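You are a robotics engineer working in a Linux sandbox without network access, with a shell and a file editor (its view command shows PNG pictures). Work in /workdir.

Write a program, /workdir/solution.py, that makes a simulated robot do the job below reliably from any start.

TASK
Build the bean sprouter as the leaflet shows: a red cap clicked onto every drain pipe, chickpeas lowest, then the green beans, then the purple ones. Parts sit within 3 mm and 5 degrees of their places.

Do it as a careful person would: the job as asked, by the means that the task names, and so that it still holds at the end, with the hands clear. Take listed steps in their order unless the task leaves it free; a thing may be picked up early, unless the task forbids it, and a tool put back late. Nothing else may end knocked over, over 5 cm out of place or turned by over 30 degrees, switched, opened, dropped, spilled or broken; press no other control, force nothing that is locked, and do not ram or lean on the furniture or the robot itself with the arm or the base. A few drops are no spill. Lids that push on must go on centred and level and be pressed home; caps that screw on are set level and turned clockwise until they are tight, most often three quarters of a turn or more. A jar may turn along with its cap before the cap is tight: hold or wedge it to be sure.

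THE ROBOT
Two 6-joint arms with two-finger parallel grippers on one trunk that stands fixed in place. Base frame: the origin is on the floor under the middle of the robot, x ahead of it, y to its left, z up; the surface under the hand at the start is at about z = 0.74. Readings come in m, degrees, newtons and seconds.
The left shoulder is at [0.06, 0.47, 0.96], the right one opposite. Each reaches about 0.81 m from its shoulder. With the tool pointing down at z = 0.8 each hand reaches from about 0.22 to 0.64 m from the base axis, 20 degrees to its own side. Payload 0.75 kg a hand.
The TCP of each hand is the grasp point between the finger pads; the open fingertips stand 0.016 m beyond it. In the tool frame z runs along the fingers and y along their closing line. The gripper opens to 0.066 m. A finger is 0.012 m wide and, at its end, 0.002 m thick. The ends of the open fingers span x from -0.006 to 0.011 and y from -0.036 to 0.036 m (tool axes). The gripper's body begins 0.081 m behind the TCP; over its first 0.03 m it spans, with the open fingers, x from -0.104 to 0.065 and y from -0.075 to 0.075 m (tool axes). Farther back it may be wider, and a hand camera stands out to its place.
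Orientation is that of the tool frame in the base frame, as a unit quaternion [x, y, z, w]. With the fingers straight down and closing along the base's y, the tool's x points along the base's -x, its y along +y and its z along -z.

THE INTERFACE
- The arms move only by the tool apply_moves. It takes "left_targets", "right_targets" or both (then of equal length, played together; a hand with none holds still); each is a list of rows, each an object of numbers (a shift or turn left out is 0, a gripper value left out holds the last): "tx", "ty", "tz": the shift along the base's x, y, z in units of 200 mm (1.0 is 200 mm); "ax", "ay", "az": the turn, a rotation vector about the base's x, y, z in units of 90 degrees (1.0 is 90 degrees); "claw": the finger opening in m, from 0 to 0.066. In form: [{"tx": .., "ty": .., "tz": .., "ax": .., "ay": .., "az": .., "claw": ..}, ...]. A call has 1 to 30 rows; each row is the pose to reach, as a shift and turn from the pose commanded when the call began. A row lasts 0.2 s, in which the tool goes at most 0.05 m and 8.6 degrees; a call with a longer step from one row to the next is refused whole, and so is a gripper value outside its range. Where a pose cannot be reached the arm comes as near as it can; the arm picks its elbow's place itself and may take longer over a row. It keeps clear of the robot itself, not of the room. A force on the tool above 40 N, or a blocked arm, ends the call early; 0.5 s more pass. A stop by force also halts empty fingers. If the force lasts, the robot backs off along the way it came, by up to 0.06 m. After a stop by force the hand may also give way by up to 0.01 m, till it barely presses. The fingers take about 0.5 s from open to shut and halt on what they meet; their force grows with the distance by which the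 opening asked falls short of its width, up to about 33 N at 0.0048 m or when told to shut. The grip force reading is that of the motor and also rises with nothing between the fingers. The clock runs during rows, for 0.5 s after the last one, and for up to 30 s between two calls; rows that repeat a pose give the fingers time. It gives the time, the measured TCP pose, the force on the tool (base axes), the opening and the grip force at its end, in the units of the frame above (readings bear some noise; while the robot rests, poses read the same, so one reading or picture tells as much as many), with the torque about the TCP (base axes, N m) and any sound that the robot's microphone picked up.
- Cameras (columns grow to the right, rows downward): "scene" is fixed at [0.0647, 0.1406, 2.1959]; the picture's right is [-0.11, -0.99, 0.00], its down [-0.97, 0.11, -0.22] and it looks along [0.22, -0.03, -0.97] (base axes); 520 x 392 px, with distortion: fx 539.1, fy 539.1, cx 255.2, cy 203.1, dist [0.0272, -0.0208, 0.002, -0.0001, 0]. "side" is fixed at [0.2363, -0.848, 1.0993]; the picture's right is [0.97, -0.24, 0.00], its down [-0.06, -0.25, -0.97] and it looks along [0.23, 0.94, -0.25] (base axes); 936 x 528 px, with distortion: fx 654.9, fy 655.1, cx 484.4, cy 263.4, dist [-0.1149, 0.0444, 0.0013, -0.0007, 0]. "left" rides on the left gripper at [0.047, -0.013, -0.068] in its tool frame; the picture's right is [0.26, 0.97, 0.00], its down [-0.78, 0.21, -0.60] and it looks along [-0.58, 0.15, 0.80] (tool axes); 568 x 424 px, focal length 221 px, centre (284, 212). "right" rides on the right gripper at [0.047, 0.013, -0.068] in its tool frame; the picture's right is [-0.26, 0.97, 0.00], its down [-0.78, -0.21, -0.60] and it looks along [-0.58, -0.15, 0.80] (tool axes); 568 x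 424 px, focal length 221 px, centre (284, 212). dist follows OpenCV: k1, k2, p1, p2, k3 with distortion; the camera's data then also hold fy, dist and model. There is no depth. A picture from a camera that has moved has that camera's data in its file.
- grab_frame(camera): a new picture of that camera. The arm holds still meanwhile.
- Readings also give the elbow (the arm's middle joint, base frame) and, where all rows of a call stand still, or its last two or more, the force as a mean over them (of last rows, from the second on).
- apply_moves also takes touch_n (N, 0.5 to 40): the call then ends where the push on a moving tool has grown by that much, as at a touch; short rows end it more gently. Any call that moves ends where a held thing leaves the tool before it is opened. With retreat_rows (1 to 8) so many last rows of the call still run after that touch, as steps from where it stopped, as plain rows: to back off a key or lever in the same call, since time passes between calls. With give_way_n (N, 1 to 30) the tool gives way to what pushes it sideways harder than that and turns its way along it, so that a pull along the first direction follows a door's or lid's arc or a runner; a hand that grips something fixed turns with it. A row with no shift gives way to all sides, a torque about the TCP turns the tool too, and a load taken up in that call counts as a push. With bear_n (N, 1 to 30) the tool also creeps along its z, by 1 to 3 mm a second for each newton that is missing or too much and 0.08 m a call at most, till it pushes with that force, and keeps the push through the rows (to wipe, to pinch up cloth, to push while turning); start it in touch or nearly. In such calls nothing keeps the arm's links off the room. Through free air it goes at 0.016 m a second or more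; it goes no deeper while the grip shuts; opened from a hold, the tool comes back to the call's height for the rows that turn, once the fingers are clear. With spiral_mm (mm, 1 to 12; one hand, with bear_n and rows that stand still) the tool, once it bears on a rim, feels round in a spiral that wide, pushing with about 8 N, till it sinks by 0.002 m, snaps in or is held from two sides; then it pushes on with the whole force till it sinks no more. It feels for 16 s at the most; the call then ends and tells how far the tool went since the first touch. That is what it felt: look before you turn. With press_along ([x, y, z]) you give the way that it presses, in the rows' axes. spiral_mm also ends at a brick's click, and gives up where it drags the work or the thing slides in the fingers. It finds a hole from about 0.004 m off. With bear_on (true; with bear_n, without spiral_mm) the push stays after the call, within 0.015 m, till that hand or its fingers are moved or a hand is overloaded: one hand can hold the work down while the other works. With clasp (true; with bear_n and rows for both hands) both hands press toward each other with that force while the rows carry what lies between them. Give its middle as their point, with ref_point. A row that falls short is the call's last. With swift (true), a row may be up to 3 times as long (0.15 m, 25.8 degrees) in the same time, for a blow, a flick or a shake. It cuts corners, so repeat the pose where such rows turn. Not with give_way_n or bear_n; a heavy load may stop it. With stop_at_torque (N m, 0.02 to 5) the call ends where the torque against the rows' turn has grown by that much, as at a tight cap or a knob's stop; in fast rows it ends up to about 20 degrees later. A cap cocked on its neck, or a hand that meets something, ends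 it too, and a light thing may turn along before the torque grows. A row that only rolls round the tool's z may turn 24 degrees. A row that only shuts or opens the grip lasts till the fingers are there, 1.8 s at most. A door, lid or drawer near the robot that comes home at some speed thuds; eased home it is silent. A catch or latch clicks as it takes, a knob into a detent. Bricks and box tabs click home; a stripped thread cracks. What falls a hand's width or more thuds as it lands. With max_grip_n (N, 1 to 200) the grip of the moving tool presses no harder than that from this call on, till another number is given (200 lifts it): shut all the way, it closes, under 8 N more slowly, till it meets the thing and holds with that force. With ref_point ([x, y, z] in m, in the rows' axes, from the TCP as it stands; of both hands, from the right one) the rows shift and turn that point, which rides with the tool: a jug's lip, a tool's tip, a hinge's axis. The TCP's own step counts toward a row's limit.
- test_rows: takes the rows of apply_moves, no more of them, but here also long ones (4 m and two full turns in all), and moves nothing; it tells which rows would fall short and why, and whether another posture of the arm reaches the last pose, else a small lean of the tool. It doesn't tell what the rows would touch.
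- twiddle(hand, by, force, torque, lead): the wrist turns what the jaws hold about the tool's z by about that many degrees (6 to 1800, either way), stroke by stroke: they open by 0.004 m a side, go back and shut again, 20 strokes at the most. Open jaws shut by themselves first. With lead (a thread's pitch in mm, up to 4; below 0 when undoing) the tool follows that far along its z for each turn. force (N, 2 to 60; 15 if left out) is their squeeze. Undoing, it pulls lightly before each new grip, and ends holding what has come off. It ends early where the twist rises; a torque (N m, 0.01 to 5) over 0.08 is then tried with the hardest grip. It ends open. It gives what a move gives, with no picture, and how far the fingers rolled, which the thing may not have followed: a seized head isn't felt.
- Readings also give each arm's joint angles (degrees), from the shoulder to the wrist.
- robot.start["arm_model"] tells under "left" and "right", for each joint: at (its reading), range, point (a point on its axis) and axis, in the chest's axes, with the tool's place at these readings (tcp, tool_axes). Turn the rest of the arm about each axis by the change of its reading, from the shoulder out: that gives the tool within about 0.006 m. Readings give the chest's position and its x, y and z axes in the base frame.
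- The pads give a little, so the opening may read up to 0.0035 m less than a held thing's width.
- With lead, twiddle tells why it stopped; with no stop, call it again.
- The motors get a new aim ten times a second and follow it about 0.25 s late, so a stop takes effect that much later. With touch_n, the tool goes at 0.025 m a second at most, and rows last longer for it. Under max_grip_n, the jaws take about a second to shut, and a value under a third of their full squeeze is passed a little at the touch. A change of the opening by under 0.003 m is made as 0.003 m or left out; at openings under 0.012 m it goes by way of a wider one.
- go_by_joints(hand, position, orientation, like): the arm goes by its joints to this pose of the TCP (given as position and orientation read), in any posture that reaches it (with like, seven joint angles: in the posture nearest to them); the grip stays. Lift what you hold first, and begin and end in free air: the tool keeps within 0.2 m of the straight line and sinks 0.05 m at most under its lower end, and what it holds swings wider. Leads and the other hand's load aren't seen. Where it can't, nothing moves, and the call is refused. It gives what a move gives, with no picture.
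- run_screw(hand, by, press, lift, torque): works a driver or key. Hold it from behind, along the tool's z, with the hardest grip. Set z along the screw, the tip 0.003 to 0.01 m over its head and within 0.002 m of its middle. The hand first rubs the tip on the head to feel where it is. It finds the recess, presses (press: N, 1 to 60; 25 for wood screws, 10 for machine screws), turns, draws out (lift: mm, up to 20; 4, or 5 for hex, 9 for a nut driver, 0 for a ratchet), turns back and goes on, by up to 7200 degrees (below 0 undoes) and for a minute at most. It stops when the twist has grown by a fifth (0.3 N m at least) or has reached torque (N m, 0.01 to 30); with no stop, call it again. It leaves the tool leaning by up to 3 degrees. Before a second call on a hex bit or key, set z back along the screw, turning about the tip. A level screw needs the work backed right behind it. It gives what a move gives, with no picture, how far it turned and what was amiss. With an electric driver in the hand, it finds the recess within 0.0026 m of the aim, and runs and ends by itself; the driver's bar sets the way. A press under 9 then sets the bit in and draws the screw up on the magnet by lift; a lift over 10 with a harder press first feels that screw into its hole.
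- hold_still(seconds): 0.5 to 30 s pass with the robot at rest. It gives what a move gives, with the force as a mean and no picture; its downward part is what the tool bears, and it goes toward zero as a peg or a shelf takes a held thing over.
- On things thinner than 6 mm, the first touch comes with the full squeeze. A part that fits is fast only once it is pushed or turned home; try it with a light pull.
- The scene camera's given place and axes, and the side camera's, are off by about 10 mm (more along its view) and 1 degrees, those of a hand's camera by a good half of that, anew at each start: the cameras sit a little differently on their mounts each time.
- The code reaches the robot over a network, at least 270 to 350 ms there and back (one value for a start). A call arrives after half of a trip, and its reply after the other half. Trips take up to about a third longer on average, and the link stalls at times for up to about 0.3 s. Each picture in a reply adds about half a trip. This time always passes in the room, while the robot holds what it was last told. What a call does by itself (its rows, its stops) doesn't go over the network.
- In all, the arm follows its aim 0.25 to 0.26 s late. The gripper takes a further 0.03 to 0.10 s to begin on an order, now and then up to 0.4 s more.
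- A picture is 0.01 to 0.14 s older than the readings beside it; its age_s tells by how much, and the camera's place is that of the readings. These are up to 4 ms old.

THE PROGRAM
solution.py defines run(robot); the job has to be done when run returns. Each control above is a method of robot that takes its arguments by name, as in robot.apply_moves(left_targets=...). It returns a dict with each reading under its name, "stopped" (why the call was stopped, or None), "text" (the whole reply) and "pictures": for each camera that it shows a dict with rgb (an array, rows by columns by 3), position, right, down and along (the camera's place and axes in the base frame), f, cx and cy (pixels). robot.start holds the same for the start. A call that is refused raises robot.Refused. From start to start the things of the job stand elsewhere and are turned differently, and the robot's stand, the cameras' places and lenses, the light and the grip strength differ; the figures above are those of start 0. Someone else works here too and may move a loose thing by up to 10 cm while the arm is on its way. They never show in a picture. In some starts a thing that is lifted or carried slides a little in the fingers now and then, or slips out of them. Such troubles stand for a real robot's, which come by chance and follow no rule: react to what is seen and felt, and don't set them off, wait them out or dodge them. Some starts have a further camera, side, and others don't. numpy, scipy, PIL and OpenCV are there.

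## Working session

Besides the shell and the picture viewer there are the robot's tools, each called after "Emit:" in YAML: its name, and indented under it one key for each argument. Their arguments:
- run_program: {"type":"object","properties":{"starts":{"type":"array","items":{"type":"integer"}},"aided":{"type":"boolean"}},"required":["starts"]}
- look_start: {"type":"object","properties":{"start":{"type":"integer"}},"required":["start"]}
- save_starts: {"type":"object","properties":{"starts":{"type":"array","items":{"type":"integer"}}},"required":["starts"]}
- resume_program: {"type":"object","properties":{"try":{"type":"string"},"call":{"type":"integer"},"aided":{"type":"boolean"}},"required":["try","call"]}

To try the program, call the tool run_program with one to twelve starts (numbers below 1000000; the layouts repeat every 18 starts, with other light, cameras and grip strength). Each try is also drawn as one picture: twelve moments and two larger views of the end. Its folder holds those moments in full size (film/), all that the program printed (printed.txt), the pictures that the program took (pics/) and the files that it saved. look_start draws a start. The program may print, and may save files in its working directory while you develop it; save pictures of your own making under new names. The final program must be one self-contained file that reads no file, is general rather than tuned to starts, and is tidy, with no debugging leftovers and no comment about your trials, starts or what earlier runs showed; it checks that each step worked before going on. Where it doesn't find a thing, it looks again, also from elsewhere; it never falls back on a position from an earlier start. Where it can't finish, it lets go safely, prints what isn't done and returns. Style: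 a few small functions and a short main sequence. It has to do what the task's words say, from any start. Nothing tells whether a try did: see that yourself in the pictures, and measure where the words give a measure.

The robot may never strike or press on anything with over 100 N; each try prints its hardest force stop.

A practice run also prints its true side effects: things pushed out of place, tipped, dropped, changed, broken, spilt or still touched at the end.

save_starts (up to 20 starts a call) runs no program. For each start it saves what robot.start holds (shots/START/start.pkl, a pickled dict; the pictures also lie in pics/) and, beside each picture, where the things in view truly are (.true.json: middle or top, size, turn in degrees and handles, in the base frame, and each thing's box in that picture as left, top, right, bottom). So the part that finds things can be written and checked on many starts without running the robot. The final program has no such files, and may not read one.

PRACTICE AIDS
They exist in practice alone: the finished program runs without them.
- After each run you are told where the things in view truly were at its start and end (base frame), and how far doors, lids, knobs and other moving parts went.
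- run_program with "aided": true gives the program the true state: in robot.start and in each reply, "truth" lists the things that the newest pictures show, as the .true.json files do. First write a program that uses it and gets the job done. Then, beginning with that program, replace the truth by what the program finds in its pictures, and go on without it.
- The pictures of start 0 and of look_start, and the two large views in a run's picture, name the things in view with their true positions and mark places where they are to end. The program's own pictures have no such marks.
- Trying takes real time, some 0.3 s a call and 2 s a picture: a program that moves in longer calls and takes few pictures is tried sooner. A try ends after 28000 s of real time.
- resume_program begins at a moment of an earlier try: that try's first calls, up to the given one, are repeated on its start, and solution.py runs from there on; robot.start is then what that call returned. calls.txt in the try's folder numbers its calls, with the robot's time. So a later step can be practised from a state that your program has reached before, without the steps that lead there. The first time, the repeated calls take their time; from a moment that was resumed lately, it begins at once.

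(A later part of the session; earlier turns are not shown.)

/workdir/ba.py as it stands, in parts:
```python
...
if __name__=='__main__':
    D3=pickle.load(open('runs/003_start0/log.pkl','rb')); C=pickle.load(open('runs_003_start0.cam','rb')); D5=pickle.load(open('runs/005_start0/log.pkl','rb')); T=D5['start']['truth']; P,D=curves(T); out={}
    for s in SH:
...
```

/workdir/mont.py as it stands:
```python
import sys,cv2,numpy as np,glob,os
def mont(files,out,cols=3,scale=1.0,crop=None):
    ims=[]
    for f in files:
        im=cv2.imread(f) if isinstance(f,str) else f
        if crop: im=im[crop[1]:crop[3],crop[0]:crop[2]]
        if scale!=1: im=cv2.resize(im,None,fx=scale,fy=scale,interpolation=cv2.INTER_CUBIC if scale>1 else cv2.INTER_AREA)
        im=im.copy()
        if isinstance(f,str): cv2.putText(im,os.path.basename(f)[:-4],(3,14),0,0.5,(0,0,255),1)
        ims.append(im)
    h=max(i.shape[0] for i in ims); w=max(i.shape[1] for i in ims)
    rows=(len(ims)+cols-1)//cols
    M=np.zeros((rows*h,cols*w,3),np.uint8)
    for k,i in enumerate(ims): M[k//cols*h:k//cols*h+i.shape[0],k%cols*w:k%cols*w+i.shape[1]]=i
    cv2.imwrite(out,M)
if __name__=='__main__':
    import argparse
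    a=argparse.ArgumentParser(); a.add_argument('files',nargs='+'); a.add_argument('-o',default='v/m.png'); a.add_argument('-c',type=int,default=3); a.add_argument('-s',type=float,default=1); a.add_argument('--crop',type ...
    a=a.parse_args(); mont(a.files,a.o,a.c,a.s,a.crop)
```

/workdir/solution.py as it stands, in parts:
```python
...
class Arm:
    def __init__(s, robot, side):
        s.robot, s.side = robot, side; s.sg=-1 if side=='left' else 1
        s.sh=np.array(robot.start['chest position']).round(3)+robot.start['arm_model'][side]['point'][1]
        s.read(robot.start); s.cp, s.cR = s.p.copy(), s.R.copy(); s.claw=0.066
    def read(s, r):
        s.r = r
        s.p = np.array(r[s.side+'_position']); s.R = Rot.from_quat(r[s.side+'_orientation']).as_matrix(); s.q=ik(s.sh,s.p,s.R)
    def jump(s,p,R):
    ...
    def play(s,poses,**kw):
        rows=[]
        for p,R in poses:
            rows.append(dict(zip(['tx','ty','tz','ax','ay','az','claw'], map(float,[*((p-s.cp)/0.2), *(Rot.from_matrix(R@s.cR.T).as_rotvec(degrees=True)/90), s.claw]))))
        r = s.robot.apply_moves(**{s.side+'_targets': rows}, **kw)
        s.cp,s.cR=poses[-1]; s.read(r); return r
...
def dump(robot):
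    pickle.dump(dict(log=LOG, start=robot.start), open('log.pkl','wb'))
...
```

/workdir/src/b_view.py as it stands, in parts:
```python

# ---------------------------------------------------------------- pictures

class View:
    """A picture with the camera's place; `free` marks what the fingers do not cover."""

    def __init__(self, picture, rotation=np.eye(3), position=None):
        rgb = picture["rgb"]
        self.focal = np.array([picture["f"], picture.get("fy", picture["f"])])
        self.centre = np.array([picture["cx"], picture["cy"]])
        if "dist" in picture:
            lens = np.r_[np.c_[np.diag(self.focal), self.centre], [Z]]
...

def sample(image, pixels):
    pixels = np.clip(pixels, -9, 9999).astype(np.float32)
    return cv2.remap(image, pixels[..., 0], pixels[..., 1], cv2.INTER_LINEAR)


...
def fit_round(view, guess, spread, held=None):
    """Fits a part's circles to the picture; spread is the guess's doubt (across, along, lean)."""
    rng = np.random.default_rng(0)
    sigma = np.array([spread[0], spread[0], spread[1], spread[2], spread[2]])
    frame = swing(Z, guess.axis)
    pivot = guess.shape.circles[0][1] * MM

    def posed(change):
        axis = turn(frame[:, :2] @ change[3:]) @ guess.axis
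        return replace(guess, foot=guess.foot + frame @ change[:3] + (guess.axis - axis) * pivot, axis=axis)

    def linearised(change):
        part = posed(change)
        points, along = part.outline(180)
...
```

View /workdir/v/m.png

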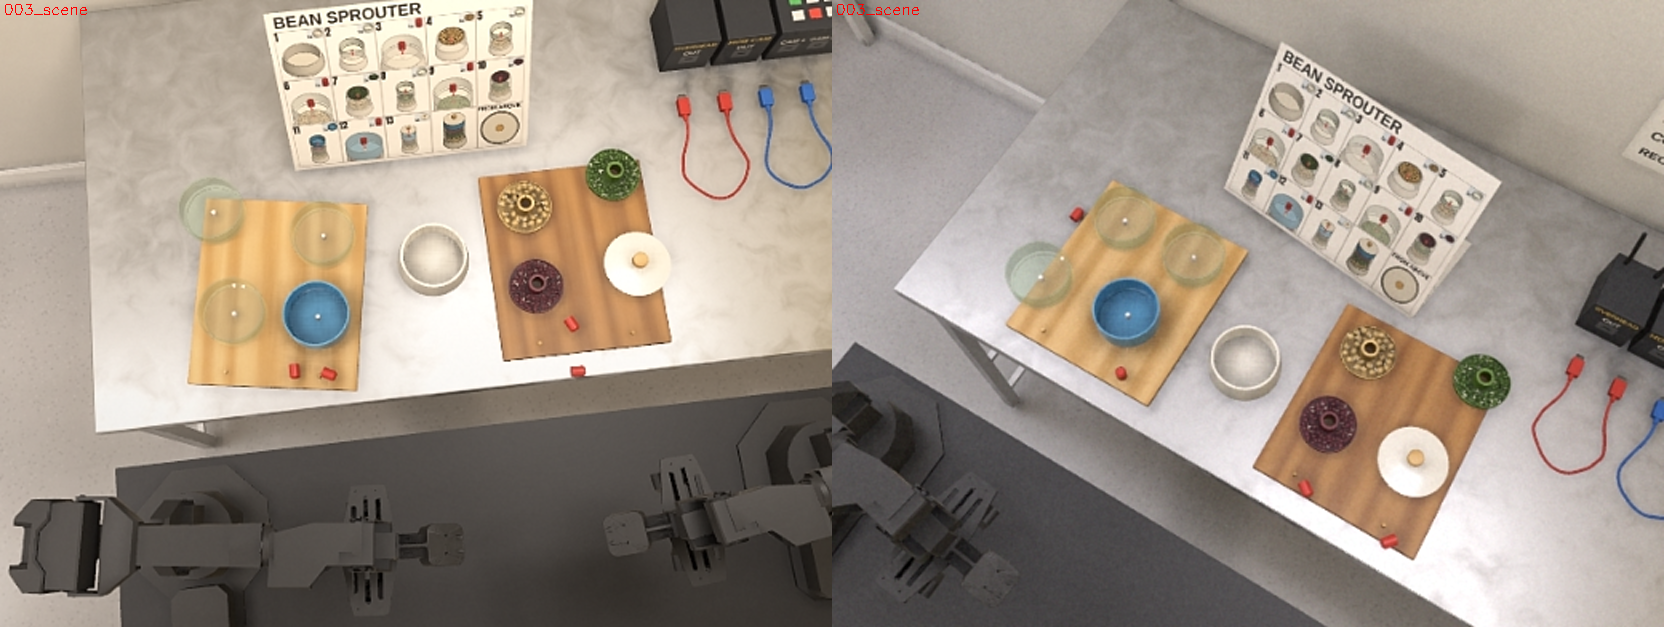

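```bash
cd /workdir; cat > src/a_head.py <<'EOF'
"""Builds the bean sprouter in the leaflet's order with two soft arms and their cameras."""
from dataclasses import dataclass, replace

import cv2
import numpy as np
from numpy.linalg import inv
from scipy import ndimage
from scipy.optimize import least_squares
from scipy.spatial.transform import Rotation

MM = 0.001
DEG = np.pi / 180
X, Y, Z = np.eye(3)
TABLE, BOARD = 0.740, 0.752


class Failed(Exception):
    """A step that did not work out."""


# ---------------------------------------------------------------- geometry

def norm(vector):
    return np.linalg.norm(vector, axis=-1)


def unit(vector):
    return vector / (norm(vector)[..., None] + 1e-12)


def angle(a, b):
    return np.arctan2(norm(np.cross(a, b)), (a * b).sum(-1))


def shift(vector):
    """Poses (4 x 4) that shift by the given vectors."""
    pose = np.tile(np.eye(4), np.shape(vector)[:-1] + (1, 1))
    pose[..., :3, 3] = vector
    return pose


def turn(vector):
    """Poses that turn by the given rotation vectors."""
    pose = shift(np.zeros_like(vector))
    pose[..., :3, :3] = Rotation.from_rotvec(np.reshape(vector, (-1, 3))).as_matrix().reshape(np.shape(vector) + (3,))
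    return pose


def spin(axis, by):
    return turn(np.multiply.outer(by, axis))


def swing(a, b):
    """The smallest turn that takes direction a to direction b."""
    axis = np.cross(a, b)
    return spin(unit(axis) if norm(axis) > 1e-9 else X, angle(a, b))


def rotvec(pose):
    return Rotation.from_matrix(pose[..., :3, :3]).as_rotvec()


def origin(pose):
    return pose[..., :3, 3]


def carry(pose, points):
    """The points, moved by one pose or by each of many."""
    return points @ np.swapaxes(pose[..., :3, :3], -1, -2) + (origin(pose)[..., None, :] if pose.ndim > 2 else origin(pose))


def product(*sets):
    """Every way of chaining one pose of each set."""
    poses = np.eye(4)[None]
    for more in sets:
        poses = (poses[:, None] @ np.reshape(more, (-1, 4, 4))).reshape(-1, 4, 4)
    return poses


def ring(count):
    return spin(Z, np.arange(count) * 2 * np.pi / count)


# ---------------------------------------------------------------- the parts

@dataclass
class Shape:
    """A round part in mm: circles (r, z) that show as edges, opaque rings (r0, r1, z0, z1)."""
    radius: float
    height: float
    circles: tuple = ()
    solids: tuple = ()
    contrast: float = 8.0


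TIER = Shape(56, 44, ((56, 44), (53, 44), (56, 7), (53, 11), (52, 6), (3.4, 18)), contrast=3.0)
SIEVE = Shape(47.5, 28, ((47, 7.5), (47.5, 1), (15, 28), (10.5, 28)), ((0, 47, 0, 7), (0, 15, 0, 28)))
SHAPES = {
    "base": Shape(62, 45, ((57, 45), (53, 45), (53, 6), (62, 0)), ((53, 57, 0, 45),)),
    "tier": TIER,
    "tank": Shape(56, 44, ((56, 44), (53, 44), (56, 7), (53, 11), (3.4, 18)), ((53, 56, 7, 44), (0, 52, 0, 3))),
    "chickpeas": SIEVE,
    "green beans": SIEVE,
    "purple beans": SIEVE,
    "lid": Shape(57, 36, ((57, 9), (13, 35)), ((0, 57, 6, 9), (0, 13, 22, 35))),
    "cap": Shape(9, 24, ((9, 0), (9, 21), (6, 24)), ((0, 9, 0, 24),)),
}
BOWLS = ("base", "tier", "tank")


@dataclass(eq=False)
class Part:
    """A part's place: the middle of its foot (a cap's mouth) and its axis from there up."""
    kind: str
    foot: np.ndarray
    axis: np.ndarray
    quality: float = 0.0

    @property
    def shape(self):
        return SHAPES[self.kind]

    @property
    def top(self):
        return self.foot + self.axis * self.shape.height * MM

    @property
    def middle(self):
        return (self.foot + self.top) / 2

    @property
    def lean(self):
        return angle(self.axis, Z)

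    @property
    def frame(self):
        """A pose at the foot with z along the axis and y level."""
        return shift(self.foot) @ spin(Z, np.arctan2(self.axis[1], self.axis[0])) @ spin(Y, self.lean)

    def moved(self, pose):
        return replace(self, foot=carry(pose, self.foot), axis=pose[:3, :3] @ self.axis)

    def outline(self, count):
        """Points on the part's circles, and the circles' directions there."""
        out = (swing(Z, self.axis) @ ring(count))[:, :3, 0]
        points = [self.foot + (r * out + z * self.axis) * MM for r, z in self.shape.circles]
        return np.array(points), np.cross(self.axis, out)

    def hides(self, points, eye):
        """Which of the points lie behind the part's opaque rings, as seen from the eye."""
        axes = self.frame[:3, :3]
        start = (points - self.foot) @ axes / MM
        ray = (eye - points) @ axes / MM
        flat = ray[..., :2] / np.maximum(ray[..., 2:], 1e-6)
        nearest = start[..., 2] - (start[..., :2] * flat).sum(-1) / ((flat ** 2).sum(-1) + 1e-9)
        hidden = np.zeros(points.shape[:-1], bool)
        for r0, r1, z0, z1 in self.shape.solids:
            low = np.maximum(start[..., 2] + 1.0, z0)
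            at = [norm(start[..., :2] + flat * (z - start[..., 2])[..., None])
                  for z in (low, np.full_like(low, z1), np.clip(nearest, low, z1))]
            hidden |= (low < z1) & (at[2] < r1 - 0.1) & (np.maximum(at[0], at[1]) > r0 + 0.1)
        return hidden
EOF
python3 - <<'EOF'
s=open('/workdir/src/b_view.py').read()
old=s[s.index('class View:'):s.index('def sample(')]
new='''def camera_pose(picture):
    pose = shift(picture["position"])
    pose[:3, :3] = Rotation.from_matrix(np.c_[picture["right"], picture["down"], picture["along"]]).as_matrix()
    return pose


class View:
    """A picture with its camera's pose; `free` marks what the fingers do not cover."""

    def __init__(self, picture, pose, joints=None):
        rgb = picture["rgb"]
        self.pose, self.joints = pose, joints
        self.focal = np.array([picture["f"], picture.get("fy", picture["f"])])
        self.centre = np.array([picture["cx"], picture["cy"]])
        if "dist" in picture:
            lens = np.r_[np.c_[np.diag(self.focal), self.centre], [Z]]
            rgb = cv2.undistort(rgb, lens, np.array(picture["dist"], float))
        self.rgb = rgb.astype(np.float32)
        smooth = cv2.GaussianBlur(self.rgb, (0, 0), 1.0)
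        bright = smooth.max(2)
        dark = (bright < 0.33 * np.percentile(bright, 95)) & (np.ptp(smooth, axis=2) < 0.4 * bright + 8)
        dark = ndimage.binary_opening(np.pad(dark, 3, mode="edge"), iterations=2)[3:-3, 3:-3]
        labels, _ = ndimage.label(dark)
        fingers = dark & np.isin(labels, labels[-1])
        self.free = ~ndimage.binary_dilation(fingers, iterations=3, border_value=1)

    @property
    def eye(self):
        return origin(self.pose)

    def pixels(self, local):
        return local[..., :2] / np.maximum(local[..., 2:], 1e-3) * self.focal + self.centre

    def project(self, points):
        return self.pixels((points - self.eye) @ self.pose[:3, :3])

    def on_level(self, pixel, z):
        """Where the ray through a pixel meets the level z."""
        ray = self.pose[:3, :3] @ np.r_[(pixel - self.centre) / self.focal, 1]
        return self.eye + ray * (z - self.eye[2]) / ray[2]

    def sees(self, pixels):
        return sample(self.free.astype(np.float32), pixels) > 0.99


'''
s=s.replace(old,new)
s=s.replace("frame = swing(Z, guess.axis)\n","frame = swing(Z, guess.axis)[:3, :3]\n").replace("axis = turn(frame[:, :2] @ change[3:]) @ guess.axis","axis = turn(frame[:, :2] @ change[3:])[:3, :3] @ guess.axis")
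open('/workdir/src/b_view.py','w').write(s)
EOF
cat > src/e_arm.py <<'EOF'


# ---------------------------------------------------------------- the arms

UPPER, KINK, FOREARM, HAND = 0.30594, 11.31 * DEG, 0.3, 0.2
TIP, OPEN = 0.016, 0.066
LOWEST = np.array([-150, -98, 26, -170, 12, -170]) * DEG
HIGHEST = np.array([150, 66, 170, 170, 123, 170]) * DEG
SAG = np.array([0, 1.3, 0.35, 0.05, 0, 0]) * DEG
FRICTION = np.array([0.15, 1.15, 0.5, 0.2, 0.35, 0.3]) * DEG


def forearm(heading, shoulder, elbow):
    """The wrist's pose from the shoulder, with x along the forearm."""
    return (spin(Z, heading) @ spin(Y, shoulder + KINK - np.pi / 2) @ shift(UPPER * X)
            @ spin(Y, elbow - KINK) @ shift(FOREARM * X))


def forward(joints):
    """Tool poses from the shoulder for joint angles."""
    heading, shoulder, elbow, roll, pitch, twist = np.moveaxis(joints, -1, 0)
    return (forearm(heading, shoulder, elbow) @ spin(X, roll) @ spin(Y, pitch) @ spin(X, twist)
            @ spin(Y, np.pi / 2) @ shift(HAND * Z))


def backward(pose):
    """Joint angles for tool poses from the shoulder; out of reach, the elbow is straight."""
    x, y, z = np.moveaxis(origin(pose) - HAND * pose[..., :3, 2], -1, 0)
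    bend = np.arccos(np.clip((x * x + y * y + z * z - UPPER ** 2 - FOREARM ** 2) / (2 * UPPER * FOREARM), -1, 1))
    shoulder = np.arctan2(np.hypot(x, y), z) - np.arctan2(FOREARM * np.sin(bend), UPPER + FOREARM * np.cos(bend))
    arm = np.arctan2(y, x), shoulder - KINK, bend + KINK
    m = np.swapaxes(forearm(*arm), -1, -2)[..., :3, :3] @ (pose @ spin(Y, -np.pi / 2))[..., :3, :3]
    return np.stack(arm + (np.arctan2(m[..., 1, 0], -m[..., 2, 0]), np.arccos(np.clip(m[..., 0, 0], -1, 1)),
                           np.arctan2(m[..., 0, 1], m[..., 0, 2])), -1)


def slack(joints):
    """How far the joints stay from their limits."""
    return np.minimum(joints - LOWEST, HIGHEST - joints).min(-1)


def between(start, end, count):
    """Poses on the straight way from one to another."""
    share = np.arange(1, count + 1)[:, None] / count
    poses = turn(share * rotvec(end @ inv(start))) @ start
    poses[:, :3, 3] = origin(start) + share * (origin(end) - origin(start))
    return poses


class Arm:
    """One arm. Its `flaws` are the errors of its joints' zeros, camera mount and footing."""

    def __init__(self, robot, side):
        self.robot, self.side = robot, side
        self.sign = 1 if side == "left" else -1
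        self.shoulder = np.round(robot.start["chest position"], 3) + robot.start["arm_model"][side]["point"][1]
        self.flaws, self.lag = np.zeros(15), SAG.copy()
        self.claw, self.held, self.parked = OPEN, None, False
        self.read(robot.start)
        self.aim = self.joints.copy()
        picture = robot.start["pictures"][side]
        self.mount = inv(shift(self.shoulder) @ forward(self.joints)) @ camera_pose(picture)
        self.first_view = View(picture, self.camera(self.joints), self.joints)

    def read(self, reply):
        turned = turn(Rotation.from_quat(reply[self.side + "_orientation"]).as_rotvec())
        self.joints = backward(shift(reply[self.side + "_position"] - self.shoulder) @ turned)
        self.width = reply[self.side + "_gripper_width"]
        self.reply = reply

    def tool(self, joints, flaws=None):
        flaws = self.flaws if flaws is None else flaws
        return shift(self.shoulder + flaws[12:]) @ forward(joints + flaws[:6])

    def lens(self, flaws):
        return shift(flaws[6:9]) @ self.mount @ turn(flaws[9:12])

    def camera(self, joints, flaws=None):
        return self.tool(joints, flaws) @ self.lens(self.flaws if flaws is None else flaws)

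    def solve(self, pose):
        return backward(shift(-self.shoulder - self.flaws[12:]) @ pose) - self.flaws[:6]

    @property
    def pose(self):
        return self.tool(self.joints)

    def look(self):
        picture = self.robot.grab_frame(camera=self.side)["pictures"][self.side]
        joints = backward(shift(-self.shoulder) @ camera_pose(picture) @ inv(self.mount))
        return View(picture, self.camera(joints), joints)

    def play(self, aims, **options):
        """Commands the joint angles row by row; tells whether all rows ran."""
        for first in range(0, len(aims), 30):
            start, poses = forward(self.aim), forward(aims[first:first + 30])
            rows = np.c_[(origin(poses) - origin(start)) / 0.2, rotvec(poses @ inv(start)) / (90 * DEG)]
            targets = [dict(zip(("tx", "ty", "tz", "ax", "ay", "az"), row), claw=float(self.claw)) for row in rows.tolist()]
            self.read(self.robot.apply_moves(**{self.side + "_targets": targets}, **options))
            self.parked = False
            if self.reply["stopped"]:
                self.aim = self.joints.copy()
                return False
            self.aim = aims[first:first + 30][-1]
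        return True

    def follow(self, path, learn=True):
        """Goes along a path of joint angles, leading each joint by what its friction holds back."""
        lead = np.clip(np.diff(np.r_[[self.joints], path], axis=0) / (0.03 * DEG), -1, 1) * FRICTION
        aims = np.r_[[self.aim], path + lead - self.lag, [path[-1] + lead[-1] - self.lag] * 2, [path[-1] - self.lag]]
        rows = []
        for start, end in zip(aims, aims[1:]):
            step = inv(forward(start)) @ forward(end)
            count = int(max(norm(origin(step)) / 0.045, norm(rotvec(step)) / (8 * DEG))) + 1
            rows.extend(np.linspace(start, end, count + 1)[1:])
        done = self.play(np.array(rows))
        if done and learn:
            self.lag = self.lag + (self.joints - path[-1]) * (abs(lead[-1]) == FRICTION)
        return done

    def slide(self, goal, step=0.012, learn=True):
        """Goes straight to a pose; tells whether nothing stopped it."""
        way = inv(self.pose) @ goal
        count = int(max(norm(origin(way)) / step, norm(rotvec(way)) / (5 * DEG))) + 1
        path = self.solve(between(self.pose, goal, count))
        if slack(path).min() < min(slack(self.joints), 0) - 3 * DEG:
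            raise Failed("the way is out of reach")
        return self.follow(path, learn)

    def settle(self, goal, within=0.5 * MM):
        """Corrects the tool's pose until it rests at the goal."""
        for _ in range(6):
            if not self.slide(goal):
                raise Failed("the hand met something")
            miss = inv(goal) @ self.pose
            if norm(origin(miss)) < within and norm(rotvec(miss)) < within / 0.06:
                return

    def grip(self, opening, **options):
        self.claw = opening
        self.play(np.array([self.aim] * 4), **options)

    def park(self):
        """Swings the empty hand back over the robot, out of the scene camera's view."""
        pose = shift([-0.04, -0.27 * self.sign, 0.09]) @ spin(Z, -95 * DEG * self.sign) @ spin(Y, np.pi)
        joints = backward(pose)
        like = np.insert(joints * [-self.sign, 1, 1, -self.sign, 1, -self.sign], 2, 0) / DEG
        self.read(self.robot.go_by_joints(
            hand=self.side, position=(self.shoulder + origin(pose)).tolist(),
            orientation=Rotation.from_matrix(pose[:3, :3]).as_quat().tolist(), like=like.tolist()))
        self.aim, self.lag, self.parked = joints, SAG.copy(), True
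EOF
cat > build.py <<'EOF'
import glob,sys
s=''.join(open(f).read() for f in sorted(glob.glob('/workdir/src/*.py')))
for f in sys.argv[1:]: s+='\n\n'+open(f).read()
open('/workdir/solution.py','w').write(s); compile(s,'solution.py','exec'); print(len(s.splitlines()),'lines')
EOF
cat > hook.py <<'EOF'
# dev only
import pickle, time, traceback
np.set_printoptions(linewidth=200,suppress=True,precision=2)
NAMES={'sprouter base':'base','sprouter tier':'tier','water tank':'tank','chickpea sieve':'chickpeas','mung bean sieve':'green beans','adzuki bean sieve':'purple beans','sprouter lid':'lid','siphon cap':'cap'}
LOG=[]; MOVES=[]; TRUTH=[None]
def tpart(t):
    k=NAMES[t['name']]; c=np.array(t['centre'])
    if k=='cap' or t['tilt']>3:
        a=(spin(Z,t['yaw']*DEG)@spin(Y,t['tilt']*DEG))[:3,2] if k=='cap' else Z.copy()
        return Part(k,c-a*SHAPES[k].height*MM/2,a)
    return Part(k,c*[1,1,0]+Z*t['foot_top_z'][0],Z.copy())
class Spy:
    def __init__(s,robot): s.robot=robot; s.start=robot.start; s.Refused=robot.Refused; s.n=0; s.tag=''; TRUTH[0]=robot.start.get('truth')
    def __getattr__(s,name):
        def call(**kw):
            r=getattr(s.robot,name)(**kw); s.n+=1
            if name=='grab_frame':
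                p=dict(r['pictures'][kw['camera']]); p['png']=cv2.imencode('.png',p.pop('rgb'))[1]
                LOG.append(dict(n=s.n,cam=kw['camera'],pic=p,truth=r.get('truth'),tag=s.tag))
                if r.get('truth'): TRUTH[0]=r['truth']
            elif r.get('stopped') or 'click' in r['text'] or 'thud' in r['text']: print('   call',s.n,name,'stopped:',r.get('stopped'),'|',r['text'][:60].replace('\n',' '),'...',[l for l in r['text'].splitlines() if 'click' in l or 'thud' in l])
            return r
        return call
_follow=Arm.follow
def follow(s,path,learn=True):
    q0,lag=s.joints.copy(),s.lag.copy(); r=_follow(s,path,learn); MOVES.append(dict(n=s.robot.n,side=s.side,q0=q0,path=path,lag=lag,q=s.joints.copy(),learn=learn,done=r,held=s.held and s.held.kind,force=s.reply[s.side+'_force'])); return r
Arm.follow=follow
_look=Arm.look
def look(s):
    v=_look(s); LOG[-1].update(joints=v.joints,pose=v.pose,flaws=s.flaws.copy(),mount=s.mount,held=s.held); v.entry=LOG[-1]; return v
Arm.look=look
def devrun(f):
    def run(robot):
        spy=Spy(robot); t=time.time()
        try: f(spy)
        except Exception: print(traceback.format_exc())
        pickle.dump(dict(log=[{k:(v.__dict__ if isinstance(v,Part) else v) for k,v in e.items()} for e in LOG],moves=MOVES,start=robot.start,extra=EXTRA),open('log.pkl','wb')); print('calls',spy.n,'pics',len(LOG),'real %.0f'%(time.time()-t))
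    return run
EXTRA={}
EOF
cat > dev.py <<'EOF'
import glob,pickle,json,sys,time
for f in sorted(glob.glob('/workdir/src/*.py'))+['/workdir/hook.py']: exec(compile(open(f).read(),f,'exec'))
from mont import mont
def load(d):
    D=pickle.load(open(d+'/log.pkl','rb'))
    for e in D['log']:
        if 'png' in e['pic']: e['pic']['rgb']=cv2.imdecode(e['pic'].pop('png'),1)
    return D
def eview(e): return View(e['pic'],e['pose'] if 'pose' in e else camera_pose(e['pic']),e.get('joints'))
class Fake:
    def __init__(s,start): s.start=start
def draw(view,parts,scale=1,crop=None,points=None):
    im=cv2.resize(view.rgb[:,:,::-1].astype(np.uint8),None,fx=scale,fy=scale,interpolation=cv2.INTER_CUBIC)
    for p in parts:
        P=p.outline(40 if p.kind!='cap' else 16)[0]; uv=view.project(P); ok=~p.hides(P,view.eye) if p.kind!='cap' else np.ones(uv.shape[:2],bool)
        for u in uv[ok]: cv2.circle(im,tuple(np.clip((u+.5)*scale-.5,-99,9999).round().astype(int)),1,(255,0,255) if p.kind!='cap' else (0,255,0),-1)
    if points is not None:
        for u in view.project(points): cv2.circle(im,tuple(np.clip((u+.5)*scale-.5,-99,9999).round().astype(int)),1,(0,255,255),-1)
    if crop is not None: im=im[max(crop[1],0)*scale:crop[3]*scale,max(crop[0],0)*scale:crop[2]*scale]
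    return im
EOF
python3 -c "
from dev import *
s=pickle.load(open('shots/0/start.pkl','rb'))
for side in ('left','right'):
    a=Arm(Fake(s),side); print(a.joints/DEG,a.pose,a.mount*1000,sep='\n')
q=np.random.rand(5,6); print(abs(backward(forward(q+.3))-q-.3).max())
import json
for k in range(18):
    T=json.load(open(f'shots/{k}/pics/000_scene.true.json'))['things']
    print(k,[(t['centre'],t['yaw'],t['tilt']) for t in T if t['name']=='siphon cap'])
"
```

```text
[-40.94   8.63  84.07   0.12  87.86 -40.83]
[[-1.    0.   -0.01  0.36]
 [ 0.    1.    0.01  0.21]
 [ 0.01  0.01 -1.    1.03]
 [ 0.    0.    0.    1.  ]]
[[ 256.26 -776.5  -575.65   47.88]
 [ 966.61  205.61  152.95  -11.45]
 [  -0.4  -595.63  803.26  -67.81]
 [   0.      0.      0.   1000.  ]]
[53.35 23.43 65.26 -0.04 92.14 53.23]
[[-1.   -0.   -0.01  0.34]
 [-0.    1.   -0.01 -0.09]
 [ 0.01 -0.01 -1.    1.02]
 [ 0.    0.    0.    1.  ]]
[[-256.28 -775.36 -577.19   48.52]
 [ 966.6  -205.8  -152.73   11.67]
 [  -0.37 -597.05  802.2   -68.36]
 [   0.      0.      0.   1000.  ]]
2.0539125955565396e-15
0 [([0.311, 0.32, 0.761], -179.0, 90), ([0.299, 0.262, 0.761], -117.0, 90), ([0.337, -0.159, 0.761], -139.0, 90), ([0.258, -0.159, 0.749], 179.0, 89)]
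1 [([0.297, 0.374, 0.761], 6.0, 90), ([0.293, 0.303, 0.761], 35.0, 90), ([0.283, -0.206, 0.761], -163.0, 90), ([0.325, -0.352, 0.749], -140.0, 90)]
2 [([0.301, 0.249, 0.761], 39.0, 90), ([0.31, 0.321, 0.761], 102.0, 90), ([0.303, -0.224, 0.761], -180.0, 90), ([0.264, -0.314, 0.749], -178.0, 89)]
3 [([0.491, 0.37, 0.761], 51.0, 90), ([0.44, 0.384, 0.761], 11.0, 90), ([0.336, -0.13, 0.761], 21.0, 90), ([0.344, -0.192, 0.764], -92.0, 0)]
4 [([0.543, 0.366, 0.761], -12.0, 89), ([0.31, 0.309, 0.761], 28.0, 89), ([0.332, -0.336, 0.749], -6.0, 90), ([0.476, -0.34, 0.749], -105.0, 90)]
5 [([0.391, 0.272, 0.749], 61.0, 89), ([0.306, 0.257, 0.749], 74.0, 89), ([0.547, -0.36, 0.761], -12.0, 90), ([0.298, -0.354, 0.761], -177.0, 90)]
6 [([0.302, 0.344, 0.761], 143.0, 90), ([0.31, 0.184, 0.761], -19.0, 90), ([0.355, -0.196, 0.761], -41.0, 90), ([0.322, -0.41, 0.761], -20.0, 90)]
7 [([0.382, 0.308, 0.761], 49.0, 90), ([0.413, 0.354, 0.761], 85.0, 90), ([0.295, -0.22, 0.761], 98.0, 90), ([0.3, -0.302, 0.761], -47.0, 90)]
8 [([0.581, 0.471, 0.749], -2.0, 90), ([0.362, 0.23, 0.764], -90.0, 0), ([0.349, -0.128, 0.761], -124.0, 90), ([0.342, -0.277, 0.761], 118.0, 90)]
9 [([0.296, 0.23, 0.761], -105.0, 90), ([0.45, 0.229, 0.761], 83.0, 90), ([0.3, -0.29, 0.761], -38.0, 90), ([0.291, -0.196, 0.761], -137.0, 90)]
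10 [([0.344, 0.33, 0.749], 86.0, 89), ([0.372, 0.062, 0.761], 129.0, 90), ([0.32, -0.292, 0.752], 170.0, 180), ([0.362, -0.41, 0.764], -90.0, 0)]
11 [([0.568, 0.471, 0.749], 165.0, 90), ([0.304, 0.305, 0.761], -177.0, 90), ([0.312, -0.1, 0.764], -90.0, 0), ([0.345, -0.343, 0.749], 169.0, 90)]
12 [([0.374, 0.371, 0.749], -41.0, 90), ([0.294, 0.228, 0.761], 64.0, 90), ([0.263, -0.251, 0.752], 175.0, 0), ([0.303, -0.447, 0.749], -4.0, 89)]
13 [([0.316, 0.356, 0.761], -38.0, 90), ([0.521, 0.352, 0.761], -97.0, 90), ([0.295, -0.102, 0.761], 153.0, 90), ([0.297, -0.25, 0.761], 81.0, 90)]
14 [([0.524, 0.374, 0.749], -87.0, 90), ([0.311, 0.112, 0.761], 180.0, 90), ([0.262, -0.351, 0.749], 179.0, 89), ([0.267, -0.264, 0.752], 156.0, 180)]
15 [([0.341, 0.467, 0.752], 94.0, 0), ([0.282, 0.267, 0.761], 127.0, 90), ([0.316, -0.121, 0.761], 77.0, 90), ([0.439, -0.368, 0.749], -156.0, 89)]
16 [([0.285, 0.44, 0.761], 66.0, 86), ([0.343, 0.331, 0.761], 52.0, 89), ([0.287, -0.127, 0.761], -2.0, 90), ([0.287, -0.276, 0.761], -27.0, 90)]
17 [([0.292, 0.33, 0.761], -35.0, 90), ([0.293, 0.233, 0.761], 157.0, 90), ([0.262, -0.061, 0.749], -116.0, 90), ([0.311, -0.261, 0.764], -92.0, 0)]
```

```bash
cd /workdir; python3 - <<'EOF'
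s=open('src/a_head.py').read()
s=s.replace('''    solids: tuple = ()
    contrast: float = 8.0
''','''    solids: tuple = ()
    clear: bool = False

    @property
    def contrast(self):
        return 3.0 if self.clear else 8.0
''')
s=s.replace('''TIER = Shape(56, 44, ((56, 44), (53, 44), (56, 7), (53, 11), (52, 6), (3.4, 18)), contrast=3.0)
''','''WALLS = ((53, 56, 7, 44), (0, 52, 0, 3))
''').replace('''    "tier": TIER,
''','''    "tier": Shape(56, 44, ((56, 44), (53, 44), (56, 7), (53, 11), (52, 6), (3.4, 18)), WALLS, clear=True),
''').replace("((53, 56, 7, 44), (0, 52, 0, 3))),\n    \"chick","WALLS),\n    \"chick").replace("opaque rings (r0","solid rings (r0")
s=s.replace("hidden = np.zeros(points.shape[:-1], bool)\n        for r0, r1, z0, z1 in self.shape.solids:\n            low = np.maximum(start[..., 2] + 1.0, z0)",
 "hidden = np.zeros(nearest.shape, bool)\n        for r0, r1, z0, z1 in () if self.shape.clear else self.shape.solids:\n            low = np.maximum(start[..., 2] + 1.0, z0)")
s+='''
    def distance(self, points):
        """How far the points are from the part, at the least."""
        local = carry(inv(self.frame), points) / MM
        r, z = norm(local[..., :2]), local[..., 2]
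        return MM * np.min([np.maximum(np.maximum(r - r1, r0 - r if r0 else -r1), np.maximum(z - z1, z0 - z))
                            for r0, r1, z0, z1 in self.shape.solids], 0)
'''
open('src/a_head.py','w').write(s)
s=open('src/e_arm.py').read()
s=s.replace("(2 * UPPER * FOREARM), -1, 1))","(2 * UPPER * FOREARM), -1, 0.98))").replace("out of reach, the elbow is straight","out of reach, the elbow passes its limit")
s=s.replace("len(aims), 30)","len(aims), 22)").replace("first + 30","first + 22")
s=s.replace('''            step = inv(forward(start)) @ forward(end)
            count = int(max(norm(origin(step)) / 0.045, norm(rotvec(step)) / (8 * DEG))) + 1
''','''            poses = forward(np.linspace(start, end, 11))
            steps = inv(poses[:-1]) @ poses[1:]
            count = int(10 * max(norm(origin(steps)).max() / 0.045, norm(rotvec(steps)).max() / (8 * DEG))) + 1
''')
open('src/e_arm.py','w').write(s)
EOF
cat >> src/b_view.py <<'EOF'


def top_view(view, grid, level):
    """The picture laid flat on a level, and where it shows anything."""
    pixels = view.project(grid + level * Z)
    return sample(view.rgb, pixels), view.sees(pixels)


def flat_grid(low, high, step):
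    xs, ys = np.meshgrid(np.arange(low[0], high[0], step), np.arange(low[1], high[1], step), indexing="ij")
    return np.stack([xs, ys, 0 * xs], -1)


def ring_scores(view, shape, grid, level, blur=1.0):
    """For each place of the grid, how well the shape's circles fit the edges around it."""
    step = norm(grid[0, 1] - grid[0, 0]) / MM
    offsets = np.arange(-int(70 / step), int(70 / step) + 1) * step
    around = offsets[:, None] + 1j * offsets
    total, length = 0, 0
    for r, z in shape.circles:
        image, seen = top_view(view, grid, level + z * MM)
        dx, dy = np.gradient(cv2.GaussianBlur(image, (0, 0), blur), axis=(0, 1))
        edges = ((dx + 1j * dy) ** 2).sum(-1) * ndimage.binary_erosion(seen, iterations=2)
        kernel = np.exp(-((abs(around) - r) / (blur * step)) ** 2 - 2j * np.angle(around))
        total = total + fftconvolve(edges / (abs(edges) + (shape.contrast / 2 / blur) ** 2), kernel, "same").real
        length += abs(kernel).sum()
    return total / length


def peaks(scores, count, apart):
    """The places of the highest scores that lie apart."""
    rows, columns = np.nonzero(scores == ndimage.maximum_filter(scores, apart))
    best = np.argsort(-scores[rows, columns])[:count]
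    return rows[best], columns[best]


def find_round(view, guess, within, lean):
    """Looks for a round part that stands within some distance of the guess."""
    grid = flat_grid(guess.foot - within - 0.07, guess.foot + within + 0.07, 2 * MM)
    scores = ring_scores(view, guess.shape, grid, guess.foot[2], blur=1.5)
    scores[norm((grid - guess.foot)[..., :2]) > within] = -1
    fits = [fit_round(view, replace(guess, foot=spot + guess.foot * Z), (5 * MM, 8 * MM, lean))
            for spot in grid[peaks(scores, 3, 7)]]
    return max(fits, key=lambda fit: fit.quality)
EOF
sed -i 's/^from scipy.spatial.transform import Rotation/from scipy.signal import fftconvolve\nfrom scipy.spatial.transform import Rotation/' src/a_head.py
cat > t2.py <<'EOF'
from dev import *
D=pickle.load(open('runs/005_start0/log.pkl','rb')); T=D['start']['truth']; rng=np.random.default_rng(1); ims=[]
for s,tag,name in [('left','tank','water tank'),('left','tier','sprouter tier'),('left','base','sprouter base'),('right','adzuki','adzuki bean sieve'),('right','lid','sprouter lid')]:
    res=[]; t0=time.time(); a=Arm(Fake(D['start']),s)
    for e in D['log']:
        if e['tag']!=tag or e['cam']!=s: continue
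        view=View(e['pic'],camera_pose(e['pic']))
        a.read(e['read']); m=inv(a.pose)@view.pose
        t=tpart(min([t for t in T if t['name']==name],key=lambda t:norm(np.array(t['centre'])-view.eye)))
        f=find_round(view,replace(t,foot=t.foot+rng.normal(size=3)*[.015,.015,0]),.06,5*DEG)
        res.append([*((f.top-t.top)*1000),*(f.axis[:2]/DEG),f.quality,*origin(m)*1000])
    print(tag,(time.time()-t0)/len(res)); print(np.round(res,2)); ims.append(draw(view,[f]))
EOF
python3 t2.py
```

```text
tank 1.3143353462219238
[[ -0.47   5.64  -7.04  -1.61  -4.19   0.84  48.74 -13.17 -67.86]
 [ -6.65   5.51 -11.57  -0.69  -4.64   0.72  48.69 -12.94 -67.99]
 [  5.76   5.62  -1.95  -2.68  -3.71   0.73  48.86 -13.04 -67.17]
 [ -0.49   2.1   -6.98  -0.85  -3.5    0.83  48.33 -11.69 -67.94]
 [ -1.99  -2.42  -7.1   -0.25  -3.01   0.75  48.35 -11.28 -68.29]
 [  0.36   6.92  -5.97  -1.21  -3.94   0.75  48.47 -11.78 -67.93]
 [  2.32   1.23  -7.17  -1.19  -2.58   0.83  46.84 -11.53 -67.85]
 [  7.59  -1.92  -3.29  -1.71  -1.83   0.75  46.98 -11.38 -67.69]
 [ -3.23   4.25 -10.64  -0.45  -3.01   0.81  46.67 -11.15 -68.11]]
tier 1.6885102060106065
[[ -2.74   3.94  -6.03  -0.11  -4.23   0.69  48.94 -12.5  -67.83]
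 [ -1.82  12.08  -8.15   6.81   1.6    0.36  48.93 -12.78 -68.28]
 [  3.12   5.44  -0.8   -1.17  -4.08   0.68  48.93 -12.63 -67.52]
 [ -1.69   0.58  -6.04   0.4   -3.25   0.75  47.86 -11.33 -67.63]
 [ -1.58  -4.16  -6.5    0.52  -2.63   0.71  47.92 -11.38 -67.75]
 [ -2.94   5.13  -5.12  -0.06  -3.86   0.7   48.16 -11.68 -67.53]
 [  1.19   0.56  -6.06  -0.23  -2.46   0.71  46.7  -11.9  -68.08]
 [  7.23  -0.42  -2.42  -1.37  -2.1    0.61  46.7  -11.32 -67.99]
 [ -5.4    0.77  -9.15   0.6   -2.9    0.7   46.51 -11.96 -68.12]]
base 1.1053214867909749
[[  0.56   5.24  -9.3   -2.84  -5.09   0.63  48.68 -13.23 -67.51]
 [ -4.26   5.06 -14.98  -2.15  -4.81   0.58  48.69 -13.43 -67.96]
 [  0.16   2.61  -9.51  -1.88  -3.79   0.7   48.46 -11.87 -67.78]
 [ -3.03  -1.13  -9.75  -1.71  -3.74   0.67  49.22 -11.67 -68.23]
 [  2.56   0.66  -9.31  -2.07  -3.07   0.74  47.33 -11.38 -67.46]
 [  3.8   -2.45  -4.77  -2.49  -2.37   0.67  47.47 -11.19 -67.59]]
adzuki 1.1939784155951605
[[  1.71 -12.22  -2.85   0.96   2.2    0.7   47.99  11.6  -68.44]
 [  3.34 -13.99  -0.49   0.66   2.13   0.71  48.06  11.17 -68.41]
 [ -0.58  -8.55  -0.36   2.04   0.93   0.84  48.48  11.49 -68.19]
 [  4.53  -8.68  -2.27   0.92   1.32   0.68  49.09  12.9  -68.27]
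 [  4.6   -9.97  -3.68   1.15   1.52   0.64  48.47  12.92 -68.8 ]
 [  3.9   -8.57   0.62   1.65   1.61   0.81  49.1   12.46 -67.67]
 [  2.5   -5.41  -2.49   1.57   0.74   0.72  47.81  14.1  -68.2 ]
 [  0.05  -0.83  -2.41   2.34  -0.1    0.72  47.96  13.89 -68.25]
 [  4.08  -8.24  -1.19   1.23   1.81   0.82  47.74  13.58 -68.17]]
lid 0.7438988155788846
[[ -1.34  -7.88  -0.21   2.07   0.69   0.78  48.24  11.13 -68.29]
 [  0.01 -12.41  -0.46   1.44   1.68   0.77  47.69  10.91 -68.21]
 [ -1.67  -4.86   2.82   2.53  -0.31   0.79  47.98  11.56 -68.15]
 [  0.8   -6.2   -0.24   1.8    0.43   0.7   49.13  12.72 -68.33]
 [  0.17  -5.03  -2.66   2.19   0.37   0.76  48.89  12.78 -68.55]
 [  0.93  -5.97   2.98   2.05   0.87   0.78  48.5   12.5  -68.11]
 [  0.16  -3.67  -0.43   2.16  -0.04   0.69  47.83  13.92 -68.02]
 [ -0.89   0.4    1.78   2.31  -0.49   0.73  47.67  13.97 -68.37]
 [  1.44  -7.27   0.99   1.34   1.42   0.81  47.9   13.65 -68.38]]
```

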